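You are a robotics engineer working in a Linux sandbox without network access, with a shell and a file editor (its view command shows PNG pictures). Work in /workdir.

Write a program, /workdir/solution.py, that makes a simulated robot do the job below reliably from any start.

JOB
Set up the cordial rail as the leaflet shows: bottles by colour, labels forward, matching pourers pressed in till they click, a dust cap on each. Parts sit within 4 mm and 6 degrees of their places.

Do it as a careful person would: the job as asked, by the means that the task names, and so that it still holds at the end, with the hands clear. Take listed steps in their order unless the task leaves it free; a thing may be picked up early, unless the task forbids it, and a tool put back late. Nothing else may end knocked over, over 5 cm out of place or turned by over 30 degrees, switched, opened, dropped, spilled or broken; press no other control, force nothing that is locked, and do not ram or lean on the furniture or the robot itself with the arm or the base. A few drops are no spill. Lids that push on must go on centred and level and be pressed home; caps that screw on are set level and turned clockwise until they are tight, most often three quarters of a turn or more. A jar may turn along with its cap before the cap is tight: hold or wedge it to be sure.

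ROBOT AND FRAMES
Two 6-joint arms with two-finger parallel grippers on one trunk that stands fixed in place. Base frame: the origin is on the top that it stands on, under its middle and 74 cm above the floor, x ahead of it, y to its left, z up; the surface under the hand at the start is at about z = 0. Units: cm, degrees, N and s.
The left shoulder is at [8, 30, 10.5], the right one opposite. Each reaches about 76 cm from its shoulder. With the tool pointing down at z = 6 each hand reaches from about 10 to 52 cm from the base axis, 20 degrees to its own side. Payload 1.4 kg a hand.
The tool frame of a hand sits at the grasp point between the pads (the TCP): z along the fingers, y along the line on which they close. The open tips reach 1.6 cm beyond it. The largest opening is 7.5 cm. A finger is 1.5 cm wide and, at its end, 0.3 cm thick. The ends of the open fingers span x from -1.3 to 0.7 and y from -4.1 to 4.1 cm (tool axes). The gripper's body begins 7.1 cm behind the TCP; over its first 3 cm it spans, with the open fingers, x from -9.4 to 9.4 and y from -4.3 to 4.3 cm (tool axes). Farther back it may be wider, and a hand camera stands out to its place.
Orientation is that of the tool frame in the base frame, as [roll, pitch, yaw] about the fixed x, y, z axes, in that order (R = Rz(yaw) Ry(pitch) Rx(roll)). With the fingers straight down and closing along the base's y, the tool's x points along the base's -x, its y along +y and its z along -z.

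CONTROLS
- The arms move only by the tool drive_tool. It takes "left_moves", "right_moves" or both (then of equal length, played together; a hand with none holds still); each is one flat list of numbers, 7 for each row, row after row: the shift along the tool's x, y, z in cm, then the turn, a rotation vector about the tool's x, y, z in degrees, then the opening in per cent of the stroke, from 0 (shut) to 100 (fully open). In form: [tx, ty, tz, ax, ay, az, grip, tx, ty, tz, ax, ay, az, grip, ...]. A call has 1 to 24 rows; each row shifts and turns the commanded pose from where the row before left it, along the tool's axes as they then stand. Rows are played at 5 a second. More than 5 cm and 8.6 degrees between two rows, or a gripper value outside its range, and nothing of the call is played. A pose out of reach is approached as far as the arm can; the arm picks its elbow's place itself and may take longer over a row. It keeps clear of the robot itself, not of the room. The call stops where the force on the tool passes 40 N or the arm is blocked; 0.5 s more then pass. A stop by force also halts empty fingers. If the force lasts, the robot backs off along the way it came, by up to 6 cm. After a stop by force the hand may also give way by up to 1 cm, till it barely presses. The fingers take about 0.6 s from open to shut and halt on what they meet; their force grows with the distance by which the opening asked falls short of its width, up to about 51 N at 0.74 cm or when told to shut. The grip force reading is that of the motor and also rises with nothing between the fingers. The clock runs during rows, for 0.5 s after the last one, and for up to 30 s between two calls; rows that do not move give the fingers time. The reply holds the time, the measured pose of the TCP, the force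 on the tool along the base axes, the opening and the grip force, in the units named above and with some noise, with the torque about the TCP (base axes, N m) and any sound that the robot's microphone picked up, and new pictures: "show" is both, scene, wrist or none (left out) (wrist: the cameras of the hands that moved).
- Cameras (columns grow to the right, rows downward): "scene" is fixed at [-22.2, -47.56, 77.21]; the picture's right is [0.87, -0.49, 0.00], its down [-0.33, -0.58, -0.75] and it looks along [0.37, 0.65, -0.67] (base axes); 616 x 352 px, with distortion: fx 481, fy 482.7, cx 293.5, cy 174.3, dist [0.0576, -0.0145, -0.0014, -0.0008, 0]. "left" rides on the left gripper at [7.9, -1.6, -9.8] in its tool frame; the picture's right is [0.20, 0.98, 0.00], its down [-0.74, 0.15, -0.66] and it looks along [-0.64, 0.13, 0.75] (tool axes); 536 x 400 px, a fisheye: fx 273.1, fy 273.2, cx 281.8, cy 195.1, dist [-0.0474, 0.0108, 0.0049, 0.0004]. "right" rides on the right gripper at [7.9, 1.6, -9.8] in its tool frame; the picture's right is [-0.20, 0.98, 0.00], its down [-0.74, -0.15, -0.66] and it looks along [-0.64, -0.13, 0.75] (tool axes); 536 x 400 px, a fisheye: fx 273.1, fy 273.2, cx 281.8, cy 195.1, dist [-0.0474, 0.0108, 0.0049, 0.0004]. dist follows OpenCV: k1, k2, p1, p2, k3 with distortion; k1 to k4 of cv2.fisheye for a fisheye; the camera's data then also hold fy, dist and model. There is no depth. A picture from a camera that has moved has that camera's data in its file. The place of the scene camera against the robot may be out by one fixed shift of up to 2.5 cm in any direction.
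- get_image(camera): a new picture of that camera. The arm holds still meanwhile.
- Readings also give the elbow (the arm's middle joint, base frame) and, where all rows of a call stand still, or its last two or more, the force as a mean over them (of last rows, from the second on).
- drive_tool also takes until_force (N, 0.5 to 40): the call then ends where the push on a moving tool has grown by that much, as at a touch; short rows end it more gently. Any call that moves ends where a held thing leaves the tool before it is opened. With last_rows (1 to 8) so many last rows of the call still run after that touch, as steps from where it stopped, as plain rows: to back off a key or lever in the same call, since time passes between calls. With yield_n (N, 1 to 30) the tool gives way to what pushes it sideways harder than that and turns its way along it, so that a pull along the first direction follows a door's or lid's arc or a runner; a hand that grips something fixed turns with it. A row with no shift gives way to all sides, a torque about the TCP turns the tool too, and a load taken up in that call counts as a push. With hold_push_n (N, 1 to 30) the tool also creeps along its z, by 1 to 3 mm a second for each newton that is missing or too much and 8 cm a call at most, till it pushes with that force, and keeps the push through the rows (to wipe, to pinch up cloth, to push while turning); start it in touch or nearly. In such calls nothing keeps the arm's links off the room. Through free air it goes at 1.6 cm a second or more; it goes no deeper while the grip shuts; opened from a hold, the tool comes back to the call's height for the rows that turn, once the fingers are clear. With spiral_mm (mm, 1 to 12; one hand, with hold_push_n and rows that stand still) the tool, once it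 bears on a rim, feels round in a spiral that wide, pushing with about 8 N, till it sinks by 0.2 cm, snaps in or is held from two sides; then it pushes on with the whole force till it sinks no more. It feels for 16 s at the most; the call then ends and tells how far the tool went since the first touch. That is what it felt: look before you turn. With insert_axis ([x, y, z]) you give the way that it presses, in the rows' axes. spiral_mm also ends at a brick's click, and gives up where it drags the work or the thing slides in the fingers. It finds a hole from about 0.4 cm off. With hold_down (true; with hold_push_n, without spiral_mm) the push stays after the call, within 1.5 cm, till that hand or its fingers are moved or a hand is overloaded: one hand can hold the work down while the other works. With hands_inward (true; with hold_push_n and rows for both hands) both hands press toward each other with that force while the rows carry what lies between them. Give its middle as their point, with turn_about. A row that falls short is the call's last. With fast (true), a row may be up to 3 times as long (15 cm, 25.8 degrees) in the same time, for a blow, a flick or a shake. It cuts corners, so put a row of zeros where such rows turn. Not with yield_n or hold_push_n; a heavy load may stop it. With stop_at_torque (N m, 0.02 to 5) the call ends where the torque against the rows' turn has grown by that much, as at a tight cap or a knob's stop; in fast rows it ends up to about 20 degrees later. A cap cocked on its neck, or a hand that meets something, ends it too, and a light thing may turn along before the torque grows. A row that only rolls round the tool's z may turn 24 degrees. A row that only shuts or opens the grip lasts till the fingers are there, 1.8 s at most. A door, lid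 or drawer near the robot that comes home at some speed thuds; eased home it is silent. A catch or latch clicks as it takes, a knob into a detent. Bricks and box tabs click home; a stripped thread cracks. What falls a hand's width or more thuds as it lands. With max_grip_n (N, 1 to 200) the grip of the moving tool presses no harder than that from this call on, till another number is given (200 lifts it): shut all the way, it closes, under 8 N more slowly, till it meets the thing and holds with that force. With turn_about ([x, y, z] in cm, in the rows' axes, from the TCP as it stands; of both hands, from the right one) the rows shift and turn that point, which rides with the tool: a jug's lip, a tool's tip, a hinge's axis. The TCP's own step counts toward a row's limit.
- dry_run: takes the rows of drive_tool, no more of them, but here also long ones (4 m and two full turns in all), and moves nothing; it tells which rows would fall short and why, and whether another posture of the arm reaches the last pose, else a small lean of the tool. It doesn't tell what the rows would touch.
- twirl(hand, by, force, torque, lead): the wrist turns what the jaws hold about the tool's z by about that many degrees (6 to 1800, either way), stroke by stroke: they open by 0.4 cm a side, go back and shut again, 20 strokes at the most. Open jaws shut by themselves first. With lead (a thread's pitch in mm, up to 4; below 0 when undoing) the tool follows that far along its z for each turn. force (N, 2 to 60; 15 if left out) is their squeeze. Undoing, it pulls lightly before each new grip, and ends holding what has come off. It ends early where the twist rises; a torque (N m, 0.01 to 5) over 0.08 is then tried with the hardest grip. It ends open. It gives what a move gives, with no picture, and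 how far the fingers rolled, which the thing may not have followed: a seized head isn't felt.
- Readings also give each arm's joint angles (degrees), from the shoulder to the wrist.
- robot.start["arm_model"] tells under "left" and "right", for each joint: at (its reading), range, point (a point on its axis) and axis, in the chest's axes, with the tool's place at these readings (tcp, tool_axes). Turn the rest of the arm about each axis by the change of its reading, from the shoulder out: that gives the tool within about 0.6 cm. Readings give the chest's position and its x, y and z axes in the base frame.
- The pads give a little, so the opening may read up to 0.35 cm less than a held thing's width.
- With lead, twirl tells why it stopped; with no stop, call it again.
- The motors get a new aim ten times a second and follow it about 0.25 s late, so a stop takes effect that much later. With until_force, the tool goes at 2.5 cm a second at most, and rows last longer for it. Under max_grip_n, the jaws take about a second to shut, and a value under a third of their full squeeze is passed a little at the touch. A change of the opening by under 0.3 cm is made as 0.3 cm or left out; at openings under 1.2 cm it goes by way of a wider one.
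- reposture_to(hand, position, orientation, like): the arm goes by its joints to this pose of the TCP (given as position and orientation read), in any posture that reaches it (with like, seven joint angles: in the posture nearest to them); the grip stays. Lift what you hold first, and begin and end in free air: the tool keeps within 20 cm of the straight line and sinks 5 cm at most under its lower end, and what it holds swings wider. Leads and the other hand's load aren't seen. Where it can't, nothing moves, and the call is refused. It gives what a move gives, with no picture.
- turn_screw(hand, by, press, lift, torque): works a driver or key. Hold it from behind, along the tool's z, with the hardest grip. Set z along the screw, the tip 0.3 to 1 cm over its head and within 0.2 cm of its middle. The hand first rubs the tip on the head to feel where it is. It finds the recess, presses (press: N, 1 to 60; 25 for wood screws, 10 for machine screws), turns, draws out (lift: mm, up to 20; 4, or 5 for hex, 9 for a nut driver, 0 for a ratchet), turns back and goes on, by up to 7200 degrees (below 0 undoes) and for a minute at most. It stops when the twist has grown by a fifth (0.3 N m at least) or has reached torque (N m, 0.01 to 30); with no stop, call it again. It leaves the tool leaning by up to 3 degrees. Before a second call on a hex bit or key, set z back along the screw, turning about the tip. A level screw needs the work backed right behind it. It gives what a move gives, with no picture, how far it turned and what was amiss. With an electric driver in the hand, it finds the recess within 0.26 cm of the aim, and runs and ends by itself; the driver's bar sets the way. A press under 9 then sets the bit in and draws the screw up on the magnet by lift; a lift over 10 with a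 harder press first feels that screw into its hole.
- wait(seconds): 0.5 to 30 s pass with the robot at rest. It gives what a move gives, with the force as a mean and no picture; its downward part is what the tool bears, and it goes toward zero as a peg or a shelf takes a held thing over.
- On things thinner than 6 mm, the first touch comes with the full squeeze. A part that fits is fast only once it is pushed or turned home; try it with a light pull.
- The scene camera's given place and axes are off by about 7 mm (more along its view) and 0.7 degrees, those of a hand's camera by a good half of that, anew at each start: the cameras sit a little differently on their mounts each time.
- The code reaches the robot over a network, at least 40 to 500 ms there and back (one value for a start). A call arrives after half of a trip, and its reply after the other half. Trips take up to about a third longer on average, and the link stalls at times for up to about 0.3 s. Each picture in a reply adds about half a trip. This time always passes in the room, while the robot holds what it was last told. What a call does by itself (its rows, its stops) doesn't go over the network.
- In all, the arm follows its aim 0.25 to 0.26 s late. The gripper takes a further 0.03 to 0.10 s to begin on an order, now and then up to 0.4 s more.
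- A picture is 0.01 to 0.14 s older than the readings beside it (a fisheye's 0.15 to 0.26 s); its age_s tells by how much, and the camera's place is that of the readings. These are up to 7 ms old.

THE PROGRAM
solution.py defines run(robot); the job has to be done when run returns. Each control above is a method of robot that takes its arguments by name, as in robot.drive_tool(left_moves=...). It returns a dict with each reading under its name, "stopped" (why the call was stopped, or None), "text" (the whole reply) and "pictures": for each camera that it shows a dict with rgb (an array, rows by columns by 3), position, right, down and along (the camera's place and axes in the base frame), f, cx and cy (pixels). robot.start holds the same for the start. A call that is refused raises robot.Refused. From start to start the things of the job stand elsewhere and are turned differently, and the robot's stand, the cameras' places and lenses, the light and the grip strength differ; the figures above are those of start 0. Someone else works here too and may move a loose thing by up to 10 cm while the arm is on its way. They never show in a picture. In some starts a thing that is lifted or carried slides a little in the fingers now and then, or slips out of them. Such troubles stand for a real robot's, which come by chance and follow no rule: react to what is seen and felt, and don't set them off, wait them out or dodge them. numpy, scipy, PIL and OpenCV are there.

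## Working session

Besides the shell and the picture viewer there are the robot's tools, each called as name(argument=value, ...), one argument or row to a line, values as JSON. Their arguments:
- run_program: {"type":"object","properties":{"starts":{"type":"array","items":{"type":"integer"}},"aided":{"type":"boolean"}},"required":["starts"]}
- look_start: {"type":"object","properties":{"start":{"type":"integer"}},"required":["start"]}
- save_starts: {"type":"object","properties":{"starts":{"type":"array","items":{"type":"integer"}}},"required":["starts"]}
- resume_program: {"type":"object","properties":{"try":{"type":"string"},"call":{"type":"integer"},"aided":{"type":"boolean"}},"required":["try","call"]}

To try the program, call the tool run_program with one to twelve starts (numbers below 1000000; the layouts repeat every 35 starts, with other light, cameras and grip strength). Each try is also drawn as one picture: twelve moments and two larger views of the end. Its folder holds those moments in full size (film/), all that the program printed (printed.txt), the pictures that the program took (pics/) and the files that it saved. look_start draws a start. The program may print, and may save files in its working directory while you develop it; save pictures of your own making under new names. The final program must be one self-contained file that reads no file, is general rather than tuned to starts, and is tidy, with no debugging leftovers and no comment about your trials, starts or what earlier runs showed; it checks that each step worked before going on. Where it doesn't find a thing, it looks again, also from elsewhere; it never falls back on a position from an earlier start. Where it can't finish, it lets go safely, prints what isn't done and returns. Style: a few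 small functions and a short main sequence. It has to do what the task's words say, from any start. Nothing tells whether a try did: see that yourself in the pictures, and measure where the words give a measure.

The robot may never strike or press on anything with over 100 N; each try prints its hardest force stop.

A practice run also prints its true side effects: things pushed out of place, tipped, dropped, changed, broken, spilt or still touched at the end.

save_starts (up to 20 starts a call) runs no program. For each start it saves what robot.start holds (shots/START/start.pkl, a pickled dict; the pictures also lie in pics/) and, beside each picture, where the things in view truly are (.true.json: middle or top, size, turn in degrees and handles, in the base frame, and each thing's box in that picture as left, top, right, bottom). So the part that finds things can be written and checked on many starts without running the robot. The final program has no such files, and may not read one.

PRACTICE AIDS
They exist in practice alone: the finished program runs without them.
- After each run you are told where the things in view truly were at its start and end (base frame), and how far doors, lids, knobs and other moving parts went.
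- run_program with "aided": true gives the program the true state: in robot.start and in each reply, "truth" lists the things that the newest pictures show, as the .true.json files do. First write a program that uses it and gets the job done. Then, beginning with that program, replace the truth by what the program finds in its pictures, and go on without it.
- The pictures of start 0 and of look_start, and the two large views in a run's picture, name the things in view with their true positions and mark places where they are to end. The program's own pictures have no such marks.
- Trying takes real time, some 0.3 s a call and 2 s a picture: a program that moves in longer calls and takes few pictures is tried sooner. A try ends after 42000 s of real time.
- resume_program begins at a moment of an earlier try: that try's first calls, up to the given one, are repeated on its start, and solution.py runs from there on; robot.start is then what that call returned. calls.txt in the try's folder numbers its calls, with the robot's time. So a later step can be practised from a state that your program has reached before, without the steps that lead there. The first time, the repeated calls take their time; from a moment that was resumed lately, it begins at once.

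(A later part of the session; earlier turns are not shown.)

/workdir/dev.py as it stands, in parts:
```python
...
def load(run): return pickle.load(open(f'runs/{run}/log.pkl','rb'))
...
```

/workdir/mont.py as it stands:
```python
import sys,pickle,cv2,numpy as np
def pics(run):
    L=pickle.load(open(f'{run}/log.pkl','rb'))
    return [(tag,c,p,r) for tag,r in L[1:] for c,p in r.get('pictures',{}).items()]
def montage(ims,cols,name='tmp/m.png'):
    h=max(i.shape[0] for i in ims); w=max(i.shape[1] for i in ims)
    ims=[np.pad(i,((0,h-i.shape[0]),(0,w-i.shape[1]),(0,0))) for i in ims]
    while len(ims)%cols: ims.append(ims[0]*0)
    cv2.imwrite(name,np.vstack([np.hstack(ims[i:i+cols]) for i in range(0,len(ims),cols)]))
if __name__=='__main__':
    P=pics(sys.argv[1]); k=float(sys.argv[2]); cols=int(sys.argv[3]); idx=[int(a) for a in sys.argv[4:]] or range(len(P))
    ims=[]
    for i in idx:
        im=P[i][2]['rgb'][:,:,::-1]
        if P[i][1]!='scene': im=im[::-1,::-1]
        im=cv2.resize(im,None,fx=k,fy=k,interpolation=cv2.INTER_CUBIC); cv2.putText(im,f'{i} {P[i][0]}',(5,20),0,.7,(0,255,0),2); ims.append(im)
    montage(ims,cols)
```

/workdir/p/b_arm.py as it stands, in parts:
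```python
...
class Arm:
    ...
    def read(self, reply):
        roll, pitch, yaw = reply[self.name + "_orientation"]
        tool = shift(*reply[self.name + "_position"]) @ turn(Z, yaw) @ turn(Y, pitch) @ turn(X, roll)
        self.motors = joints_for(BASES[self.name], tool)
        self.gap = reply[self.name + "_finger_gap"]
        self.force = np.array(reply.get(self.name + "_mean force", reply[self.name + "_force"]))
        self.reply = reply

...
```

```bash
cd /workdir && cat p/d_see.py p/e_find.py
```

```text
# ---------------------------------------------------------------- shapes, colours and outlines

COLOURS = ("red", "yellow", "green", "purple")
HUES = (8, -87, -157, 67)
DARK, WOOD, METAL, LIGHT, OWN = 4, 5, 6, 7, -1

# Cylinders along a thing's z, from its lower end: start, end, radius and, of what is seen, its tint.
BULK = {"bottle": ((0, 11.8, 2.6), (11.8, 13, 2.0), (13, 16.5, 1.4)),
        "pourer": ((0, 2, 0.88), (2, 3, 1.45), (3, 7.6, 0.5)),
        "cap": ((0, 5.2, 0.9),)}
LOOKS = {"bottle": ((14, 15.5, 1.36, OWN), (1, 10.4, 2.25, OWN)),
         "pourer": ((2, 3, 1.45, OWN), (0, 2, 0.83, DARK)),
         "cap": ((0, 5.2, 0.9, DARK),)}
POCKETS, POCKET_HALF, RAIL_HEIGHT = (12.75, 4.25, -4.25, -12.75), 2.9, 3.5
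HOLES, BLOCK_HEIGHT, PLATE_HEIGHT = tuple(product((2.5, 8.0), (-3, 3))), 3.0, 0.8


@dataclass(eq=False)
class Thing:
    kind: str
    pose: np.ndarray
    colour: int = DARK

    @property
    def name(self):
        return self.kind if self.colour == DARK else f"{COLOURS[self.colour]} {self.kind}"

    @property
    def middle(self):
        return apply(self.pose, (0, 0, BULK[self.kind][-1][1] / 2))[0]

    @property
    def upright(self):
        return self.pose[Z, Z] > 0.9

    def solids(self):
        return [Solid(self.pose @ shift(z=(low + high) / 2), (0, 0, (high - low) / 2), radius)
                for low, high, radius in BULK[self.kind]]


def ramp(values, zero, one):
    return np.clip((values - zero) / (one - zero), 0, 1)


def ring(radius, z=0.0, angles=np.arange(7.5, 360, 15)):
    return np.stack(np.broadcast_arrays(radius * np.cos(np.radians(angles)), radius * np.sin(np.radians(angles)), z), -1)


def table_colour(views):
    """The colour of the bare table in front of the robot, as one camera sees it."""
    points = np.stack(grid(np.arange(5.0, 35), np.arange(-25.0, 25), [0.0]), -1)
    seen = np.vstack([sample(view.rgb, view.pixels(points))[sample(view.open, view.pixels(points)) > 0] for view in views]) + 8
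    unclipped = seen[seen.max(1) <= max(255, np.percentile(seen.max(1), 50))]
    return np.float32(np.median(unclipped / unclipped[:, 1:2], 0) * np.median(seen[:, 1]))


def tints(view):
    """For each pixel, from 0 to 255: how much it is of each of the colours, dark, wood, metal and light."""
    if view.tints is None:
        level = np.log((cv2.GaussianBlur(np.float32(view.rgb), (0, 0), 0.6) + 8) / view.arm.table_colour)
        warm, blue = level[..., 0] - level[..., 1], level[..., 2] - level[..., 1]
        strength, hue = np.hypot(warm, blue), angle_of(blue, warm)
        dark, pale = ramp(level.max(-1), -0.6, -0.95), ramp(strength, 0.42, 0.3)
        maps = [ramp(strength, 0.22, 0.42) * ramp(np.abs(wrap(hue - own)), 26, 16) for own in HUES]
        maps += [dark * pale, ramp(-blue, 0.02, 0.08) * pale * (1 - dark), ramp(blue, 0.05, 0.11) * pale * (1 - dark)]
        view.tints = np.dstack([np.uint8(255 * np.dstack(maps)), view.rgb[..., 2]])
    return view.tints


def evidence(views, points, solids=()):
    """The tints at points in space, from 0 to 1, as a mean over the pictures; near and steep views count most."""
    total, weights = 0.0, 1e-7
    for view in views:
        pixels, sight = view.pixels(points), view.eye - points
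        weight = view.sees(points, solids, pixels) * (np.abs(unit(sight)[..., Z]) + 0.3) ** 2 / (sight ** 2).sum(-1)
        total, weights = total + sample(tints(view), pixels) * np.float32(weight[..., None]), weights + weight
    return total / weights[..., None] / 255


def cylinder_outline(low, high, radius, eye, sleeve):
    """Points on a cylinder's outline from the eye, and directions that keep it on the left. A sleeve has no lids."""
    facing = angle_of(eye[Y], eye[X])
    half = np.degrees(np.arccos(min(1, radius / norm(eye[:2]))))
    angles = np.arange(-172.5, 180, 15)
    near, heights = np.abs(angles) < half, np.arange(low + 0.2, high - 0.1, max(0.3, (high - low) / 14))
    points, ways = [], []
    for z, side in ((low, -1), (high, 1)):
        rim = near != (side * (eye[Z] - z) > 0 and not sleeve)
        points += [ring(radius, z, facing + angles[rim]), ring(radius, heights, facing + side * half)]
        ways += [ring(np.where(near[rim], -side, side), 0, facing + angles[rim] + 90), np.tile(side * UP, (len(heights), 1))]
    return np.vstack(points), np.vstack(ways)


def frame_outline(half, z):
    """Points round a level square, and directions that keep it on the left."""
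    sides = turn(Z, np.arange(0, 360, 90))
    return (np.vstack(apply(sides, [(half, y, z) for y in np.linspace(-2.2, 2.2, 5)])), np.repeat(sides[:, :3, Y], 5, 0))


def outline(thing, eye):
    """Points on the edges of a thing in its own frame, the edges' directions and the tint on their left."""
    if thing.kind == "rail":
        (inner, ways), (outer, _) = frame_outline(POCKET_HALF, RAIL_HEIGHT), frame_outline(POCKET_HALF + 0.3, RAIL_HEIGHT)
        parts = [(points + (0, y, 0), way, LIGHT) for y in POCKETS for points, way in ((inner, -ways), (outer, ways))]
    elif thing.kind == "holder":
        parts = [(ring(0.97, BLOCK_HEIGHT) + (x, y, 0), np.cross(ring(1), UP), LIGHT) for x, y in HOLES]
    else:
        eye = apply(inv(thing.pose), eye)[0]
        parts = [(*cylinder_outline(low, high, radius, eye, low > 12), thing.colour if tint == OWN else tint)
                 for low, high, radius, tint in LOOKS[thing.kind]]
    points, ways, tint = zip(*parts)
    return np.vstack(points), np.vstack(ways), np.repeat(tint, [len(part) for part in points])


def edges(thing, view, solids, reach):
    """Seeks a thing's edges within a reach in cm: its points, their normals, the pixels found and the share found."""
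    points, ways, tint = outline(thing, view.eye)
    places = apply(thing.pose, points)
    pixels = view.pixels(places)
    normals = unit(view.pixels(apply(thing.pose, points + 0.01 * ways)) - pixels) @ [[0, 1], [-1, 0]]
    span = np.ceil(np.clip(reach * view.arm.lens["f"] / norm(places.mean(0) - view.eye), 2, 25))
    steps = np.arange(-span - 2, span + 2.1, 0.5)
    lines = pixels[:, None] + steps[:, None] * normals[:, None]
    visible = view.sees(places, solids, pixels) & (sample(view.open, pixels + 2 * normals) > 0)
    own = sample(tints(view), lines)[np.arange(len(points)), :, tint] / np.where(tint == LIGHT, 60, 255)[:, None]
    rgb = sample(view.rgb, lines)
    drop = (own[:, :-8] - own[:, 8:]).clip(0, 1)
    score = drop * norm(rgb[:, 3:-5] - rgb[:, 5:-3], axis=-1)
    best = (score * (1 - 0.4 * (steps[4:-4] / span) ** 2)).argmax(1)
    peak = score ** 3 * (np.abs(np.arange(score.shape[1]) - best[:, None]) <= 2) + 1e-9
    offset = peak @ steps[4:-4] / peak.sum(1)
    found = visible & (drop[np.arange(len(best)), best] > 0.35) & (np.abs(offset) < span - 0.4)
    return points[found], normals[found], (pixels + offset[:, None] * normals)[found], visible.sum()


def fit(thing, views, spread, solids=(), frame=None, reaches=(0.8, 0.4, 0.2, 0.12)):
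    """Moves a thing onto its edges in the pictures, the last of which counts as exact; tells what share was found.

    The spread is how far it may well shift and turn along the axes of a frame, by default the world's at its middle.
    """
    start = thing.pose
    frame = shift(*thing.middle) if frame is None else frame
    values = np.zeros(6 + 2 * len(views))
    slack = np.r_[np.full(len(views) - 1, 1.2), 0.2][:, None]

    def residuals(values):
        thing.pose = frame @ nudge(values[:6] * spread) @ inv(frame) @ start
        miss = np.concatenate([((view.pixels(apply(thing.pose, points)) + slip - pixels) * normals).sum(1)
                               for view, slip, (points, normals, pixels, _) in zip(views, values[6:].reshape(-1, 2) * slack, found)])
        miss /= 0.4 + 4 * reach
        return np.r_[1.5 * miss / (1 + miss ** 2) ** 0.35, values]

    for reach in reaches:
        found = [edges(thing, view, solids, reach) for view in views]
        values = least_squares(residuals, values, max_nfev=8, ftol=1e-3).x
        residuals(values)
    return sum(len(part[0]) for part in found) / (sum(part[3] for part in found) + 8)


# ---------------------------------------------------------------- finding things

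CELL = 0.4
FLAT, LYING = np.array([1.5, 1.5, 0.15, 0.3, 0.3, 5]), np.array([1.5, 1.5, 0.2, 4, 4, 15])


class Plan:
    """What the pictures show on level planes over a part of the table."""

    def __init__(self, views, middle=(32.0, 0.0), reach=(60, 88)):
        self.views, self.layers = views, {}
        self.cells = np.stack(np.meshgrid(*(np.arange(m - r, m + r, CELL) for m, r in zip(middle, reach)), [0.0], indexing="ij"), -1)[:, :, 0]

    def layer(self, z):
        if z not in self.layers:
            self.layers[z] = evidence(self.views, self.cells + z * UP).astype(np.float32)
        return self.layers[z]

    def match(self, pattern, yaw):
        """How well a pattern suits each cell; it lists weights, tints and sets of points at one height."""
        score = 0
        for weight, tint, points in pattern:
            cells = np.round(apply(turn(Z, yaw), points)[:, :2] / CELL).astype(int)
            size = np.abs(cells).max()
            kernel = np.zeros((2 * size + 1,) * 2, np.float32)
            np.add.at(kernel, tuple(cells.T + size), weight / len(cells))
            score = score + cv2.filter2D(self.layer(points[0][Z])[..., tint], -1, kernel)
        return score

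    def places(self, pattern, count, yaws=(0,)):
        """The poses on the table that suit a pattern best."""
        scores = np.array([self.match(pattern, yaw) for yaw in yaws])
        best = scores.max(0)
        peaks = np.argwhere((best == cv2.dilate(best, np.ones((7, 7)))) & (best > 0.08))
        peaks = sorted(map(tuple, peaks), key=lambda cell: -best[cell])[:count]
        return [shift(*self.cells[cell]) @ turn(Z, yaws[scores[(slice(None), *cell)].argmax()]) for cell in peaks]


def patch(xs, ys, z):
    return np.stack(grid(xs, ys, [z]), -1)


def nearest_views(views, point, solids=(), count=5):
    """The pictures that show a point from nearest, the nearest last."""
    showing = [view for view in views if view.sees(point, solids)]
    return sorted(showing, key=lambda view: -norm(view.eye - point))[-count:]


def best_fitting(kind, poses, views, spread):
    rated = []
    for thing in (Thing(kind, pose) for pose in poses):
        if near := nearest_views(views, thing.pose[:3, 3], count=7):
            rated.append((fit(thing, near, spread, frame=thing.pose), thing))
    if not rated:
        raise Setback(f"the {kind} was not found")
    if DEBUG: print(kind, [round(r[0],2) for r in rated])
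    return max(rated, key=lambda pair: pair[0])[1]


def find_rail(plan):
    """The rail, with its x pointing away from the robot."""
    along = np.arange(-15.5, 16, 0.5)
    pattern = [(1, METAL, patch(np.arange(-2.5, 3, 0.5), along, 3.5)), (-0.7, METAL, patch((-5, -4.2, 4.2, 5), along, 3.5)),
               (-0.3, METAL, patch(np.arange(-3, 3.1, 0.5), (-20, -19, 19, 20), 3.5))]
    pose = plan.places(pattern, 1, np.arange(-90, 90, 2))[0]
    return best_fitting("rail", pose @ shift(y=np.arange(-3, 3.1, 1)), plan.views, (1, 1, 0.5, 0.01, 0.01, 3))


def find_holder(plan):
    """The holder, with its x pointing from the plate to the block."""
    holes, around = (np.vstack([ring(radius, 3.0) + (x, y, 0) for x, y in HOLES]) for radius in (0.5, 2.2))
    pattern = [(-1.5, LIGHT, holes), (1.5, LIGHT, around), (0.3, WOOD, around),
               (0.3, WOOD, patch(np.arange(-10.0, -2), np.arange(-5.0, 6), 0.9)), (-0.6, WOOD, patch(np.arange(-11.0, 12), (-8, 8), 0.9))]
    return best_fitting("holder", plan.places(pattern, 1, np.arange(0, 360, 4)), plan.views, FLAT)


def spots(views, pairs):
    """The points in space where matching sight lines meet."""
    first, second = (np.array([view.pose for view in views])[pairs[:, k].astype(int)] for k in (0, 1))
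    a, b = np.einsum("nij,nj->ni", first[:, :3, :3], pairs[:, 2:5]), np.einsum("nij,nj->ni", second[:, :3, :3], pairs[:, 5:])
    apart, normal = second[:, :3, 3] - first[:, :3, 3], np.cross(a, b)
    depth = (np.cross(apart, b) * normal).sum(1) / ((normal ** 2).sum(1) + 1e-9)
    sure = (depth > 5) & (norm(normal, axis=1) > 0.15) & (np.abs((apart * unit(normal)).sum(1)) < 0.2)
    return (first[:, :3, 3] + depth[:, None] * a)[sure]


def find_leaflet(rail, points):
    """The middle of the leaflet's front edge: its print lies on a plane that leans back, somewhere behind the rail."""
    points = points[(points[:, Z] > 1) & (points[:, Z] < 27) & (norm(apply(inv(rail.pose), points)[:, :2] - (22, 0), axis=1) < 40)]
    back, yaw = grid(np.arange(6, 30, 0.4), np.arange(-24, 25))
    poses = rail.pose @ shift(back) @ turn(Z, yaw)
    local = apply(inv(poses), points[::len(points) // 600 + 1])
    on_face = np.abs(local[..., X] - 0.6 * local[..., Z]) < 0.7
    best = on_face.sum(1).argmax()
    if DEBUG: print('leaf', on_face[best].sum(), on_face.shape[1], np.percentile(local[best, on_face[best], Y], (0,1,99,100)))
    return Thing("leaflet", poses[best] @ shift(y=np.percentile(local[best, on_face[best], Y], (1, 99)).mean()))


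def fixture_solids(thing):
    boxes = {"rail": [(shift(z=1.75), (3.2, 15.95, 1.75)), (shift(z=0.25), (3.2, 18.2, 0.25))],
             "holder": [(shift(5.25, 0, 1.5), (5.75, 6, 1.5)), (shift(z=0.4), (11, 6, 0.4))],
             "leaflet": [(turn(Y, 31) @ shift(2, 0, 15.5), (2.3, 22, 16)), (shift(15, 0, 8), (6, 22, 8))]}
    return [Solid(thing.pose @ pose, half) for pose, half in boxes[thing.kind]]


def robot_solids():
    mast = [rod((0, 0, 0), (0, 0, 5), 4.8), rod((0, 0, 0), (0, 0, 13), 3.8), rod((0.5, 0, 11), (-15.8, 0, 56), 3)]
    return mast + [solid for x, y, _ in BASES.values()
                   for solid in (Solid(shift(x, y, 0.3), (3.8, 10.2, 0.6)), rod((x, y, 0), (x, y, 14), 4.5))]


def likeness(thing, views, solids):
    """How well the pictures show a thing's tints just inside its outline and not just outside: 1 at best."""
    scores = []
    for view in views:
        points, ways, tint = outline(thing, view.eye)
        places = apply(thing.pose, points)
        outward = unit(np.cross(ways @ thing.pose[:3, :3].T, view.eye - places))
        inside, outside = (sample(tints(view), view.pixels(places + step * outward))[np.arange(len(tint)), tint] / 255 for step in (-0.35, 0.4))
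        scores.append((inside * (1 - outside))[view.sees(places, solids)])
    scores = np.concatenate(scores)
    return scores.sum() / (len(scores) + 15)


def guesses(plan, kind, colour):
    """Poses in which a thing of this kind may be resting."""
    def blob(z, inner, outer, weight=1.0):
        return [(weight, colour, ring(inner, z)), (-weight, colour, ring(outer, z))]

    def rod_at(z, xs, half, tint):
        return [(1, tint, patch(xs, (-half / 2, 0, half / 2), z)), (-1, tint, patch(xs, (-half - 0.8, half + 0.8), z))]

    if kind == "bottle":
        return plan.places(blob(3.5, 1, 4) + blob(9.5, 1, 4) + blob(14.4, 0.6, 3), 4)
    if kind == "pourer":
        lying = blob(1.5, 0.4, 2.4, 2) + rod_at(1.5, (-2, -1.6, -1.2), 0.8, DARK)
        return ([pose @ shift(z=1.0) for pose in plan.places(blob(3.5, 0.9, 2.4), 2)]
                + [pose @ turn(Z, yaw) @ shift(-2.5, 0, 1.45) @ turn(Y, 90)
                   for pose in plan.places(lying, 3, np.arange(0, 360, 10)) for yaw in (-25, 0, 25)])
    lying = rod_at(0.9, np.arange(-2.0, 2.1, 0.4), 0.9, DARK) + [(-0.4, DARK, patch((-3.6, 3.6), (0,), 0.9))]
    return (plan.places(blob(1.5, 0.3, 1.8) + blob(3.0, 0.3, 1.8) + blob(4.7, 0.3, 1.8), 12)
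            + [pose @ shift(-2.6, 0, 0.9) @ turn(Y, 90) for pose in plan.places(lying, 8, np.arange(0, 180, 10))])


def rested(thing, fixtures):
    """The thing, raised onto the holder if it is over it."""
    x, y, _ = apply(inv(fixtures["holder"].pose), thing.middle)[0]
    if abs(x) < 11 and abs(y) < 6 and not (thing.kind == "pourer" and thing.upright):
        thing.pose = shift(z=BLOCK_HEIGHT if x > -0.5 else PLATE_HEIGHT) @ thing.pose
    return thing


def overlaps(thing, solids):
    axis = apply(thing.pose, np.outer(np.linspace(0.3, 0.8, 4) * BULK[thing.kind][-1][1], UP))
    return any(solid.distance(axis).min() < (0.4 if thing.kind == "cap" else 0) for solid in solids)


def find_things(plan, kind, colour, count, fixtures, solids):
    """Up to so many things of a kind and colour that stand clear of the known solids, the surest first."""
    rated = []
    for pose in guesses(plan, kind, colour):
        thing = rested(Thing(kind, pose, colour), fixtures)
        if views := nearest_views(plan.views, thing.middle, solids, 6):
            fit(thing, views, FLAT if thing.upright else LYING, solids)
            rated.append((likeness(thing, views, solids), thing))
    found = []
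    for score, thing in sorted(rated, key=lambda pair: -pair[0]):
        if score > 0.2 and not overlaps(thing, solids + [solid for other in found for solid in other.solids()]):
            found.append(thing); thing.score = score
    return found[:count]
```

```bash
cd /workdir && cat dev.py tmp/det2.py; ls; ls runs; cat shots/0/pics/000_scene.true.json | head -c 3000
```

```text
import pickle,glob,sys,os,time,json
from mont import montage
def use(*parts):
    for n in parts: exec(compile(open(f'/workdir/p/{n}.py').read(),f'p/{n}.py','exec'),globals())
use('a_geom')
np.set_printoptions(precision=2,suppress=True,linewidth=220)
def load(run): return pickle.load(open(f'runs/{run}/log.pkl','rb'))
_P={}
def pic(run,call,cam):
    if (run,cam) not in _P:
        fs=sorted(glob.glob(f'runs/{run}/pics/*_{cam}.png'),key=lambda f:int(os.path.basename(f).split('_')[0]))
        _P[run,cam]=dict(zip([i for i,l in enumerate(load(run)[0]) if cam in l[2].get('pictures',{})],fs))
    return cv2.imread(_P[run,cam][call])[:,:,::-1].copy()
def truth(log):
    T=[]
    for _,_,r in log:
        for t in r.get('truth',[]):
            if 'centre' in t and not any(u['name']==t['name'] and norm(np.subtract(u['centre'],t['centre']))<.8 for u in T): T.append(t)
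    return T
def show(ims,cols,k=1,flip=True,labels=None):
    out=[]
    for i,im in enumerate(ims):
        im=im[:,:,::-1]
        if flip: im=im[::-1,::-1]
        im=cv2.resize(im,None,fx=k,fy=k,interpolation=cv2.INTER_CUBIC if k>1 else cv2.INTER_AREA); cv2.putText(im,str(labels[i] if labels else i),(4,16),0,.5,(0,255,0),1); out.append(im)
    montage(out,cols)
class Fake:
    def __init__(s,run,log):
        s.start=dict(log[0][2]); s.start['pictures']={c:{**p,'rgb':pic(run,0,c)} for c,p in s.start['pictures'].items()}
def survey_views(run):
    log,notes=load(run); R=Fake(run,log); arms={h:Arm(R,h,None) for h in BASES}; V=[]
    for a in arms.values(): a.first_bent=a.bent; a.errors=np.zeros(15)
    for n in notes:
        if n[1]=='view':
            a=arms[n[2]]; a.motors,a.heading,a.gap=n[3:6]; V.append(View(a,pic(run,n[0],n[2])))
    return list(arms.values()),V,truth(log)
S8=[f'008_start{s}' for s in (0,1,2,3,4,5,6,7,8,9,11)]
def calibrated(run,again=False):
    arms,V,T=survey_views(run); f=f'runs/{run}/cal2.pkl'
    for a in arms: a.tip_pixels=find_fingertips([v for v in V if v.arm is a])
    if again or not os.path.exists(f):
        calibrate(arms,V); pickle.dump(([a.errors for a in arms],[v.play for v in V]),open(f,'wb'))
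    E,Pl=pickle.load(open(f,'rb'))
    for a,e in zip(arms,E): a.set_errors(e)
    for v,p in zip(V,Pl): v.place(p)
    return arms,V,T
NAMES={'cherry':0,'red':0,'lemon':1,'yellow':1,'mint':2,'green':2,'violet':3,'purple':3}
def crop(v,at,half,n=240,img=None):
    a=np.array(at)-v.eye; d=norm(a); a=a/d; r=unit(np.cross(a,UP)); dn=np.cross(a,r); f=n/2/half*d
    yy,xx=np.mgrid[:n,:n]; W=a+((xx-n/2)[...,None]*r+(yy-n/2)[...,None]*dn)/f
    u=v.pixels(v.eye+W).astype(np.float32); im=cv2.remap(v.rgb if img is None else img,u,None,cv2.INTER_CUBIC)
    def pr(Y): Y=(np.array(Y)-v.eye)@np.c_[r,dn,a]; return Y[...,:2]/Y[...,2:]*f+n/2
    return im,pr
def dots(im,px,c=(0,255,255),r=1):
    for p in np.reshape(px,(-1,2)):
        if np.isfinite(p).all() and abs(p).max()<5000: cv2.circle(im,(int(p[0]*16),int(p[1]*16)),int(r*16),c,-1,cv2.LINE_AA,4)
def side(v,at,zr,half=4,k=40,step=1):
    at=np.array([at[0],at[1],0.]); r=unit(np.cross(at-v.eye,UP)); xs=np.arange(-half,half,1/k); zs=np.arange(zr[1],zr[0],-1/k)
    im=cv2.remap(v.rgb,v.pixels(at+xs[None,:,None]*r+zs[:,None,None]*UP).astype(np.float32),None,cv2.INTER_CUBIC)
    for z in np.arange(np.ceil(zr[0]),zr[1],step):
        cv2.putText(im,f'{z:g}',(0,int((zr[1]-z)*k)+3),0,.4,(0,0,255),1)
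        for x in np.arange(-half+1,half,step): dots(im,np.array([(x+half)*k,(zr[1]-z)*k]))
    return im
def xyz(T): return np.r_[T[:3,3],angle_of(T[1,0],T[0,0])]
def true_things(T):
    out=[]
    for t in T:
        w=t['name'].split(); k=w[-1]
        if k in BULK:
            th=Thing(k,shift(*t['centre'])@turn(Z,t['yaw'])@turn(Y,t['tilt'] if t['tilt']>30 else 0)@shift(z=-BULK[k][-1][1]/2),NAMES.get(w[0],DARK)); th.t=t; out.append(th)
    return out
def versus(th,TT):
    u=min([u for u in TT if u.name==th.name],key=lambda u:norm(u.middle-th.middle)); c=u.pose[:3,2]@th.pose[:3,2]
    return u,th.middle-u.middle,np.degrees(np.arccos(np.clip(abs(c) if th.kind=='cap' else c,-1,1)))
def draw(th,v,half=6,n=200,txt=''):
    im,pr=crop(v,th.middle if th.kind in BULK else th.pose[:3,3],half,n); dots(im,pr(apply(th.pose,outline(th,v.eye)[0])),r=.5); cv2.putText(im,txt,(4,n-6),0,.45,(255,0,0),1); return im
exec(open('dev.py').read()); use('b_arm','c_view','d_see','e_find'); DEBUG=0
M=[]
for run in [f'008_start{s}' for s in (0,1,6,9)]:
    arms,V,T=calibrated(run); t=time.time(); TT=true_things(T)
    for a in arms: a.table_colour=table_colour([v for v in V if v.arm is a])
    plan=Plan(V); rail=find_rail(plan); hold=find_holder(plan); P=pickle.load(open(f'runs/{run}/cal.pkl','rb'))[0]; lf=find_leaflet(rail,spots(V,P))
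    F={f.kind:f for f in (rail,hold,lf)}; S=robot_solids()+[s for f in F.values() for s in fixture_solids(f)]; out=''; E=[]
    for k,c,n in [('bottle',c,1) for c in range(4)]+[('pourer',c,1) for c in range(4)]+[('cap',DARK,6)]:
        R=find_things(plan,k,c,n,F,S)
        for th in R[:n]:
            u,d,a=versus(th,TT)
            if norm(d)>1.5 or a>20 or (k=='cap' and th.score<.6):
                print(run,th.name,th.middle,th.score,u.t['yaw'],u.t['tilt']); vs=nearest_views(V,th.middle,S,6); M+=[draw(th,v,txt=f'{run[9:]} {th.score:.2f}') for v in (vs[-1],vs[len(vs)//2],vs[0])]
            S+=th.solids()
show(M,9,1,False)
anch.py
cal0.py
chk.py
dev.py
dump.py
fit2.py
fitk.py
lay.py
mont.py
ov.py
p
pics
runs
sfm.py
shots
solution.py
src
start0
tmp
tools.py
003_start33
004_start2
005_start2
006_start2
006_start37
006_start72
007_start2
008_start0
008_start1
008_start10
008_start11
008_start2
008_start3
008_start4
008_start5
008_start6
008_start7
008_start8
008_start9
009_start5
009_start7
{"time_s": 0.0, "things": [{"name": "cherry cordial bottle", "centre": [23.0, 60.1, 8.3], "size": [5.2, 5.2, 16.5], "yaw": 82.0, "tilt": 0, "foot_top_z": [0.0, 16.5]}, {"name": "black dust cap", "centre": [6.5, 14.3, 2.6], "size": [1.8, 1.8, 5.2], "yaw": 86.0, "tilt": 0, "foot_top_z": [0.0, 5.2], "box": [273, 206, 282, 228]}, {"name": "lemon cordial bottle", "centre": [7.3, 50.7, 8.3], "size": [5.2, 5.2, 16.5], "yaw": -171.0, "tilt": 0, "foot_top_z": [0.0, 16.5], "box": [199, 75, 225, 139]}, {"name": "black dust cap", "centre": [15.3, -11.4, 3.4], "size": [1.8, 1.8, 5.2], "yaw": 71.0, "tilt": 0, "foot_top_z": [0.8, 6.0], "box": [381, 275, 395, 299]}, {"name": "mint cordial bottle", "centre": [8.7, 59.5, 8.3], "size": [5.2, 5.2, 16.5], "yaw": -173.0, "tilt": 0, "foot_top_z": [0.0, 16.5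], "box": [192, 57, 214, 114]}, {"name": "black dust cap", "centre": [1.1, 16.3, 2.6], "size": [1.8, 1.8, 5.2], "yaw": 75.0, "tilt": 0, "foot_top_z": [0.0, 5.2], "box": [246, 222, 253, 232]}, {"name": "violet cordial bottle", "centre": [30.8, 54.1, 8.3], "size": [5.2, 5.2, 16.5], "yaw": 99.0, "tilt": 0, "foot_top_z": [0.0, 16.5], "box": [277, 46, 297, 107]}, {"name": "black dust cap", "centre": [9.2, -12.3, 3.4], "size": [1.8, 1.8, 5.2], "yaw": -91.0, "tilt": 0, "foot_top_z": [0.8, 6.0], "box": [357, 293, 370, 319]}, {"name": "red pourer", "centre": [20.4, -6.6, 4.8], "size": [2.9, 2.9, 7.6], "yaw": -91.0, "tilt": 0, "foot_top_z": [1.0, 8.6], "box": [386, 238, 401, 265]}, {"name": "yellow pourer", "centre": [26.6, 0.5, 1.5], "size": [2.9, 2.9, 7.6], "yaw": 69.0, "tilt": 90, "foot_top_z": [0.0, 2.9], "box": [388, 213, 405, 241]}, {"name": "green pourer", "centre": [20.2, -12.6, 4.8], "size": [2.9, 2.9, 7.6], "yaw": -91.0, "tilt": 0, "foot_top_z": [1.0, 8.6], "box": [406, 262, 422, 289]}, {"name": "purple pourer", "centre": [36.1, -7.1, 1.5], "size": [2.9, 2.9, 7.6], "yaw": 75.0, "tilt": 90, "foot_top_z": [0.0, 2.9], "box": [446, 220, 469, 251]}, {"name": "leaflet", "centre": [45.2, 20.3, 13.3], "size": [42.0, 19.3, 26.5], "yaw": -84.0, "tilt": 0, "foot_top_z": [0.0, 26.5], "box": [322, 25, 527, 219]}, {"name": "pourer holder", "centre": [17.8, -9.5, 1.5], "size": [12.0, 22.0, 3.0], "yaw": -91.0, "tilt": 0, "foot_top_z": [0.0, 3.0], "box": [324, 232, 462, 337]}]}
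```

View /workdir/start0/pics/000_scene.png

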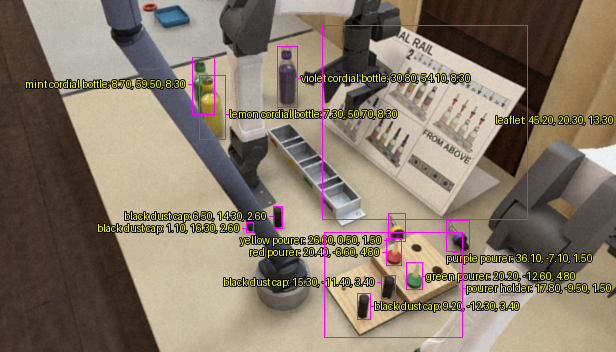

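View /workdir/tmp/lay.png

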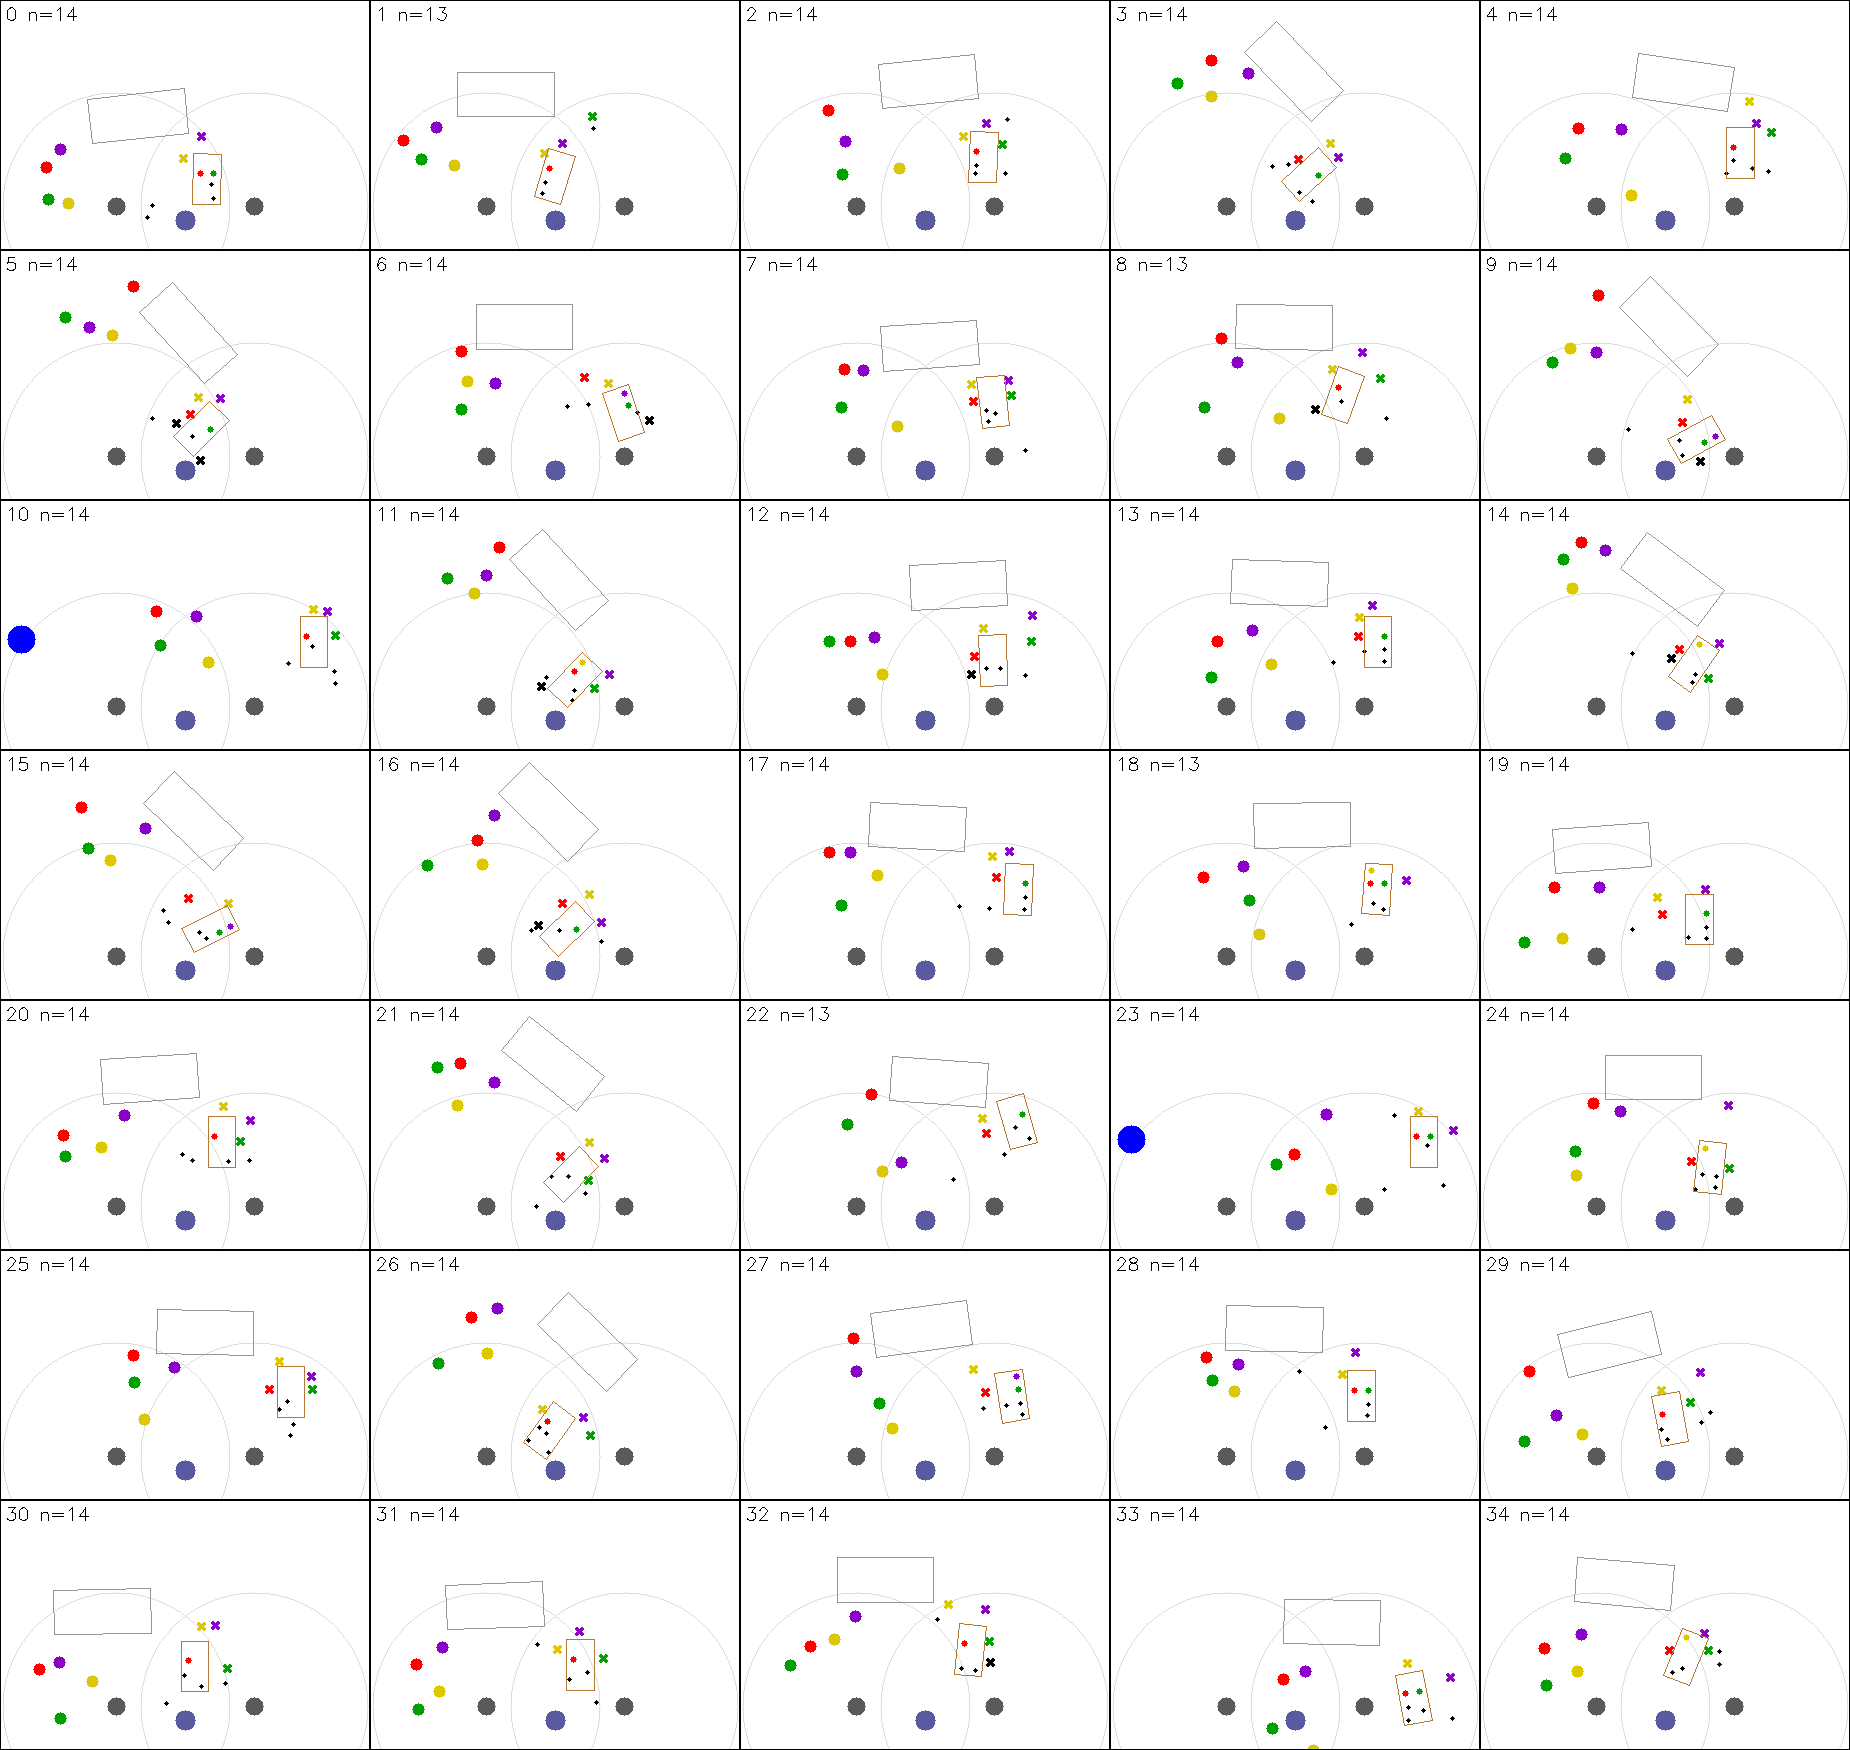

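```bash
cd /workdir && cat lay.py p/x_fric.py mont.py; ls runs/009_start5 runs/009_start5/film; cat runs/009_start5/printed.txt | tail -20
```

```text
import json,pickle,glob,numpy as np,cv2
def things(s):
    T={}
    for c in ['scene','left','right']:
        for t in json.load(open(f'shots/{s}/pics/000_{c}.true.json'))['things']:
            T[(t['name'],tuple(t.get('centre',t.get('top',[]))))]=t
    return list(T.values())
COL={'cherry':(0,0,255),'red':(0,0,255),'lemon':(0,200,220),'yellow':(0,200,220),'mint':(0,160,0),'green':(0,160,0),'violet':(200,0,140),'purple':(200,0,140),'black':(0,0,0),'leaflet':(150,150,150),'pourer':(50,120,180)}
if __name__=='__main__':
  ims=[]
  names=set()
  for s in range(35):
    k=2.3
    im=np.full((250,370,3),255,np.uint8)
    P=lambda x,y:(int(185-k*y),int(220-k*x))
    for y in(30,-30): 
        cv2.circle(im,P(6,y),int(4*k),(90,90,90),-1)
        cv2.circle(im,P(6,y),int(50*k),(220,220,220),1)
    cv2.circle(im,P(0,0),int(4.5*k),(160,90,90),-1)
    n=0
    for t in things(s):
        names.add(t['name'])
        c=COL.get(t['name'].split()[0],(255,0,0)); x,y,z=t['centre']; a=np.radians(t['yaw'])
        n+=1
        if t['name'] in('leaflet','pourer holder'):
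            w,h=t['size'][:2]
            pts=[P(x+np.cos(a)*u*w/2-np.sin(a)*v*h/2,y+np.sin(a)*u*w/2+np.cos(a)*v*h/2) for u,v in((1,1),(1,-1),(-1,-1),(-1,1))]
            cv2.polylines(im,[np.array(pts)],True,c,1)
        elif t['tilt']>30: cv2.drawMarker(im,P(x,y),c,cv2.MARKER_TILTED_CROSS,7,2)
        else: cv2.circle(im,P(x,y),int(t['size'][0]/2*k+.5),c,-1)
    cv2.putText(im,f'{s} n={n}',(5,20),0,.6,(0,0,0),1); cv2.rectangle(im,(0,0),(369,249),(0,0,0))
    ims.append(im)
  cv2.imwrite('tmp/lay.png',np.vstack([np.hstack(ims[i:i+5]) for i in range(0,35,5)]))
  print(names)
def run(robot):
    robot=Tap(robot)
    try:
        a=Arm(robot,'right',None)
        def go(a,q): a.trim=np.zeros(6); a.follow(fine([a.joints,np.array(q,float)]))
        x,y,_=a.tool[:3,3]; go(a,a.solve(shift(x,y,23)@turn(Y,145))); a.take_command()
        q=a.solve(shift(36,-10,24)@turn(Z,30)@turn(Y,140)); go(a,q)
        def P(tag,aims): a.play(np.array(aims)); robot.note(tag,a.aim-q,a.motors-q)
        one=np.array([1,1,-1,1,1,1.])
        P('pre',[q-2*one]*2)
        for d in list(np.arange(-1.85,2.1,.15))+list(np.arange(1.9,-2.1,-.15)): P('stair',[q+d*one])
        for n in (2,4,8,16):
            for k in range(8):
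                P('pre',[q-1.5*one,q-3*one]); P(f'lin{n}',list(np.linspace(q-3*one,q+k*.1*one,n+1)[1:])+[q+k*.1*one])
        for A,n in ((2,12),(2,22),(1.3,22)):
            for k in range(8):
                s=(-1)**k
                P('pre',[q-1.5*s*one,q-3*s*one]); P(f'dith{A}_{n}',[q+k*.1*one-s*one*np.array([.7,.8,1,1,1,1])*A*(1-i/n)*(-1)**i for i in range(n+1)]+[q+k*.1*one])
        P('pre',[q-1.5*one,q-3*one]); P('wait',list(np.linspace(q-3*one,q,5)[1:]))
        for k in range(6): P('wait',[q])
    finally: pickle.dump((robot.log,robot.notes),open('log.pkl','wb'))
import sys,pickle,cv2,numpy as np
def pics(run):
    L=pickle.load(open(f'{run}/log.pkl','rb'))
    return [(tag,c,p,r) for tag,r in L[1:] for c,p in r.get('pictures',{}).items()]
def montage(ims,cols,name='tmp/m.png'):
    h=max(i.shape[0] for i in ims); w=max(i.shape[1] for i in ims)
    ims=[np.pad(i,((0,h-i.shape[0]),(0,w-i.shape[1]),(0,0))) for i in ims]
    while len(ims)%cols: ims.append(ims[0]*0)
    cv2.imwrite(name,np.vstack([np.hstack(ims[i:i+cols]) for i in range(0,len(ims),cols)]))
if __name__=='__main__':
    P=pics(sys.argv[1]); k=float(sys.argv[2]); cols=int(sys.argv[3]); idx=[int(a) for a in sys.argv[4:]] or range(len(P))
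    ims=[]
    for i in idx:
        im=P[i][2]['rgb'][:,:,::-1]
        if P[i][1]!='scene': im=im[::-1,::-1]
        im=cv2.resize(im,None,fx=k,fy=k,interpolation=cv2.INTER_CUBIC); cv2.putText(im,f'{i} {P[i][0]}',(5,20),0,.7,(0,255,0),2); ims.append(im)
    montage(ims,cols)
runs/009_start5:
calls.txt
film
film.png
log.pkl
pics
printed.txt
solution.py

runs/009_start5/film:
00_0s.png
01_16s.png
02_37s.png
03_53s.png
04_70s.png
05_92s.png
06_112s.png
07_148s.png
08_177s.png
09_213s.png
10_267s.png
11_312s.png
```

```bash
cd /workdir && cat > tmp/st.py <<'E'
exec(open('dev.py').read())
for run in ('009_start5','009_start7'):
    log,notes=load(run); A=np.array([n[2] for n in notes if n[1]=='stair']); M=np.array([n[3] for n in notes if n[1]=='stair'])
    for j in range(6): print(j,' '.join(f'{int(round(100*d)):d}' for d in np.diff(M[:,j])))
print([ (k,v) for k,v in log[-1][2].items() if k not in('truth','text','pictures') and 'left' not in k])
print(log[-1][2]['text'][:900])
E
OMP_NUM_THREADS=1 python3 tmp/st.py
```

```text
0 7 5 17 -9 9 17 13 10 9 12 3 14 23 26 13 -2 28 -1 31 16 -1 15 25 24 1 1 0 0 0 -5 -12 -1 -13 0 -7 -22 -7 -5 -26 -9 -3 -20 -8 -22 -5 -8 -8 -15 -18 -14 -21 -31 -16
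1 3 -1 2 0 0 1 0 0 4 0 0 1 13 14 -2 -1 12 11 35 12 6 11 8 11 52 8 0 0 -11 1 -2 2 -2 -3 -1 -3 0 -2 -3 -1 0 -34 3 3 -67 -2 2 -1 -28 -31 0 -4 -29
2 9 3 3 2 3 1 -1 0 -6 2 0 -3 -3 -21 4 1 -2 -4 -29 -30 -8 -8 -13 -14 -47 -15 0 0 10 -1 2 -2 -1 5 -4 1 0 -5 29 1 0 27 2 -7 68 11 -1 -6 26 34 -7 6 25
3 -1 -2 -5 -3 -2 -1 1 1 2 -2 0 3 1 19 -2 0 2 3 35 20 12 -2 17 27 25 38 0 0 -9 0 -1 0 0 -3 2 1 0 7 -18 0 0 -45 -5 4 -42 -20 0 7 -29 -24 6 -4 -27
4 14 -3 4 -9 -1 34 18 13 2 8 8 9 24 32 8 -1 27 5 20 17 -1 9 29 51 -3 4 0 0 1 -3 -11 -1 -22 -10 -30 -14 -4 -2 -23 -5 -2 -16 -5 -14 -17 -5 -5 -9 -10 -25 -13 -50 -26
5 5 -4 5 1 -1 5 10 15 14 9 10 11 18 28 10 -1 22 7 41 20 0 11 12 5 26 10 0 0 -1 -4 -2 -1 -3 0 -13 -17 -6 -27 -27 -7 -2 -26 -6 -17 -14 -7 -6 -11 -15 -19 -16 -24 -21
0 6 20 3 5 4 14 19 4 5 29 12 17 27 -2 28 6 25 7 0 16 33 5 21 1 18 27 4 -4 -10 -5 0 -17 -9 -7 -7 -36 -3 0 -6 -14 -5 -25 -19 -13 -44 -5 2 -2 -3 -9 -21 -34 -18
1 3 3 9 2 -4 -1 -2 1 0 19 0 0 54 9 4 5 52 25 0 4 21 24 5 2 -2 21 1 1 -10 1 2 -3 -1 2 1 3 1 0 -2 -6 -8 -20 0 -40 -12 -8 -46 2 1 -16 -4 -27 -5
2 -8 -1 -13 1 8 5 -3 -1 0 -45 7 0 -53 -7 -6 12 -47 -26 0 -11 1 -35 -7 -2 -1 -19 -6 4 12 -1 -4 0 1 3 -1 -10 -1 0 2 -1 10 8 5 27 48 3 41 -4 0 14 1 16 2
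3 5 -2 14 -3 -4 -5 5 0 0 17 -6 1 40 17 4 -6 25 32 0 8 0 43 13 1 3 31 16 -5 -13 0 3 1 0 -5 0 5 -1 0 0 -13 -22 -9 -7 -19 -38 -6 -35 2 0 -38 1 -21 -8
4 4 17 1 -3 3 2 -1 3 -3 3 34 11 19 -2 24 19 8 13 0 10 26 24 13 7 5 42 11 -2 -9 -3 6 -11 1 2 2 -20 -8 0 -4 0 -1 -22 -22 -32 -38 -19 3 2 -2 -9 -30 -31 -11
5 5 8 2 -4 3 3 -1 3 -4 14 40 13 15 0 29 35 13 7 0 12 34 22 17 9 7 8 4 -3 -1 -4 8 -14 1 2 2 -13 -11 0 -5 -28 -5 -5 -15 -19 -34 -12 -1 -9 -2 -39 -23 -4 -14
[('stopped', None), ('time', 338.1), ('right_position', [36.31, -9.84, 24.12]), ('right_orientation', [179.9, 40.5, -149.3]), ('right_force', [-2.0, -1.5, -2.8]), ('right_mean force', [-1.49, -1.52, -2.75]), ('right_ft_torque', [0.02, -0.02, 0.05]), ('right_finger_gap', 7.5), ('right_grasp_force', 0.1), ('right_joint angles', [34.4, -3.6, 0.0, 87.9, 55.3, 92.3, 2.8]), ('right_elbow', [6.3, -29.8, 36.9]), ("right joints allow a turn about the tool's z of", [120.0, -120.0]), ('chest position', [0.02, -0.0, 10.49]), ('chest axes', [[1.0, 0.0, 0.0], [0.0, 1.0, 0.0], [0.0, 0.0, 1.0]])]
time: 338.1
left_position: [30.63, 29.38, 14.58]
left_orientation: [-179.2, -0.1, -179.8]
left_force: [-0.4, 0.0, -0.5]
left_mean force: [-0.15, 0.03, 0.28]
left_ft_torque: [-0.01, 0.01, 0.01]
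left_finger_gap: 7.5
left_grasp_force: 0.0
left_joint angles: [0.7, 4.2, 0.0, 95.6, 80.3, 89.2, 0.9]
left_elbow: [9.88, 29.91, 36.8]
right_position: [36.31, -9.84, 24.12]
right_orientation: [179.9, 40.5, -149.3]
right_force: [-2.0, -1.5, -2.8]
right_mean force: [-1.49, -1.52, -2.75]
right_ft_torque: [0.02, -0.02, 0.05]
right_finger_gap: 7.5
right_grasp_force: 0.1
right_joint angles: [34.4, -3.6, 0.0, 87.9, 55.3, 92.3, 2.8]
right_elbow: [6.3, -29.8, 36.9]
right joints allow a turn about the tool's z of: [120.0, -120.0]
chest position: [0.02, -0.0, 10.49]
chest axes: [[1.0, 0.0, 0.0], [0.0, 1.0, 0.0], [0.0, 0.0, 1.0]]
```

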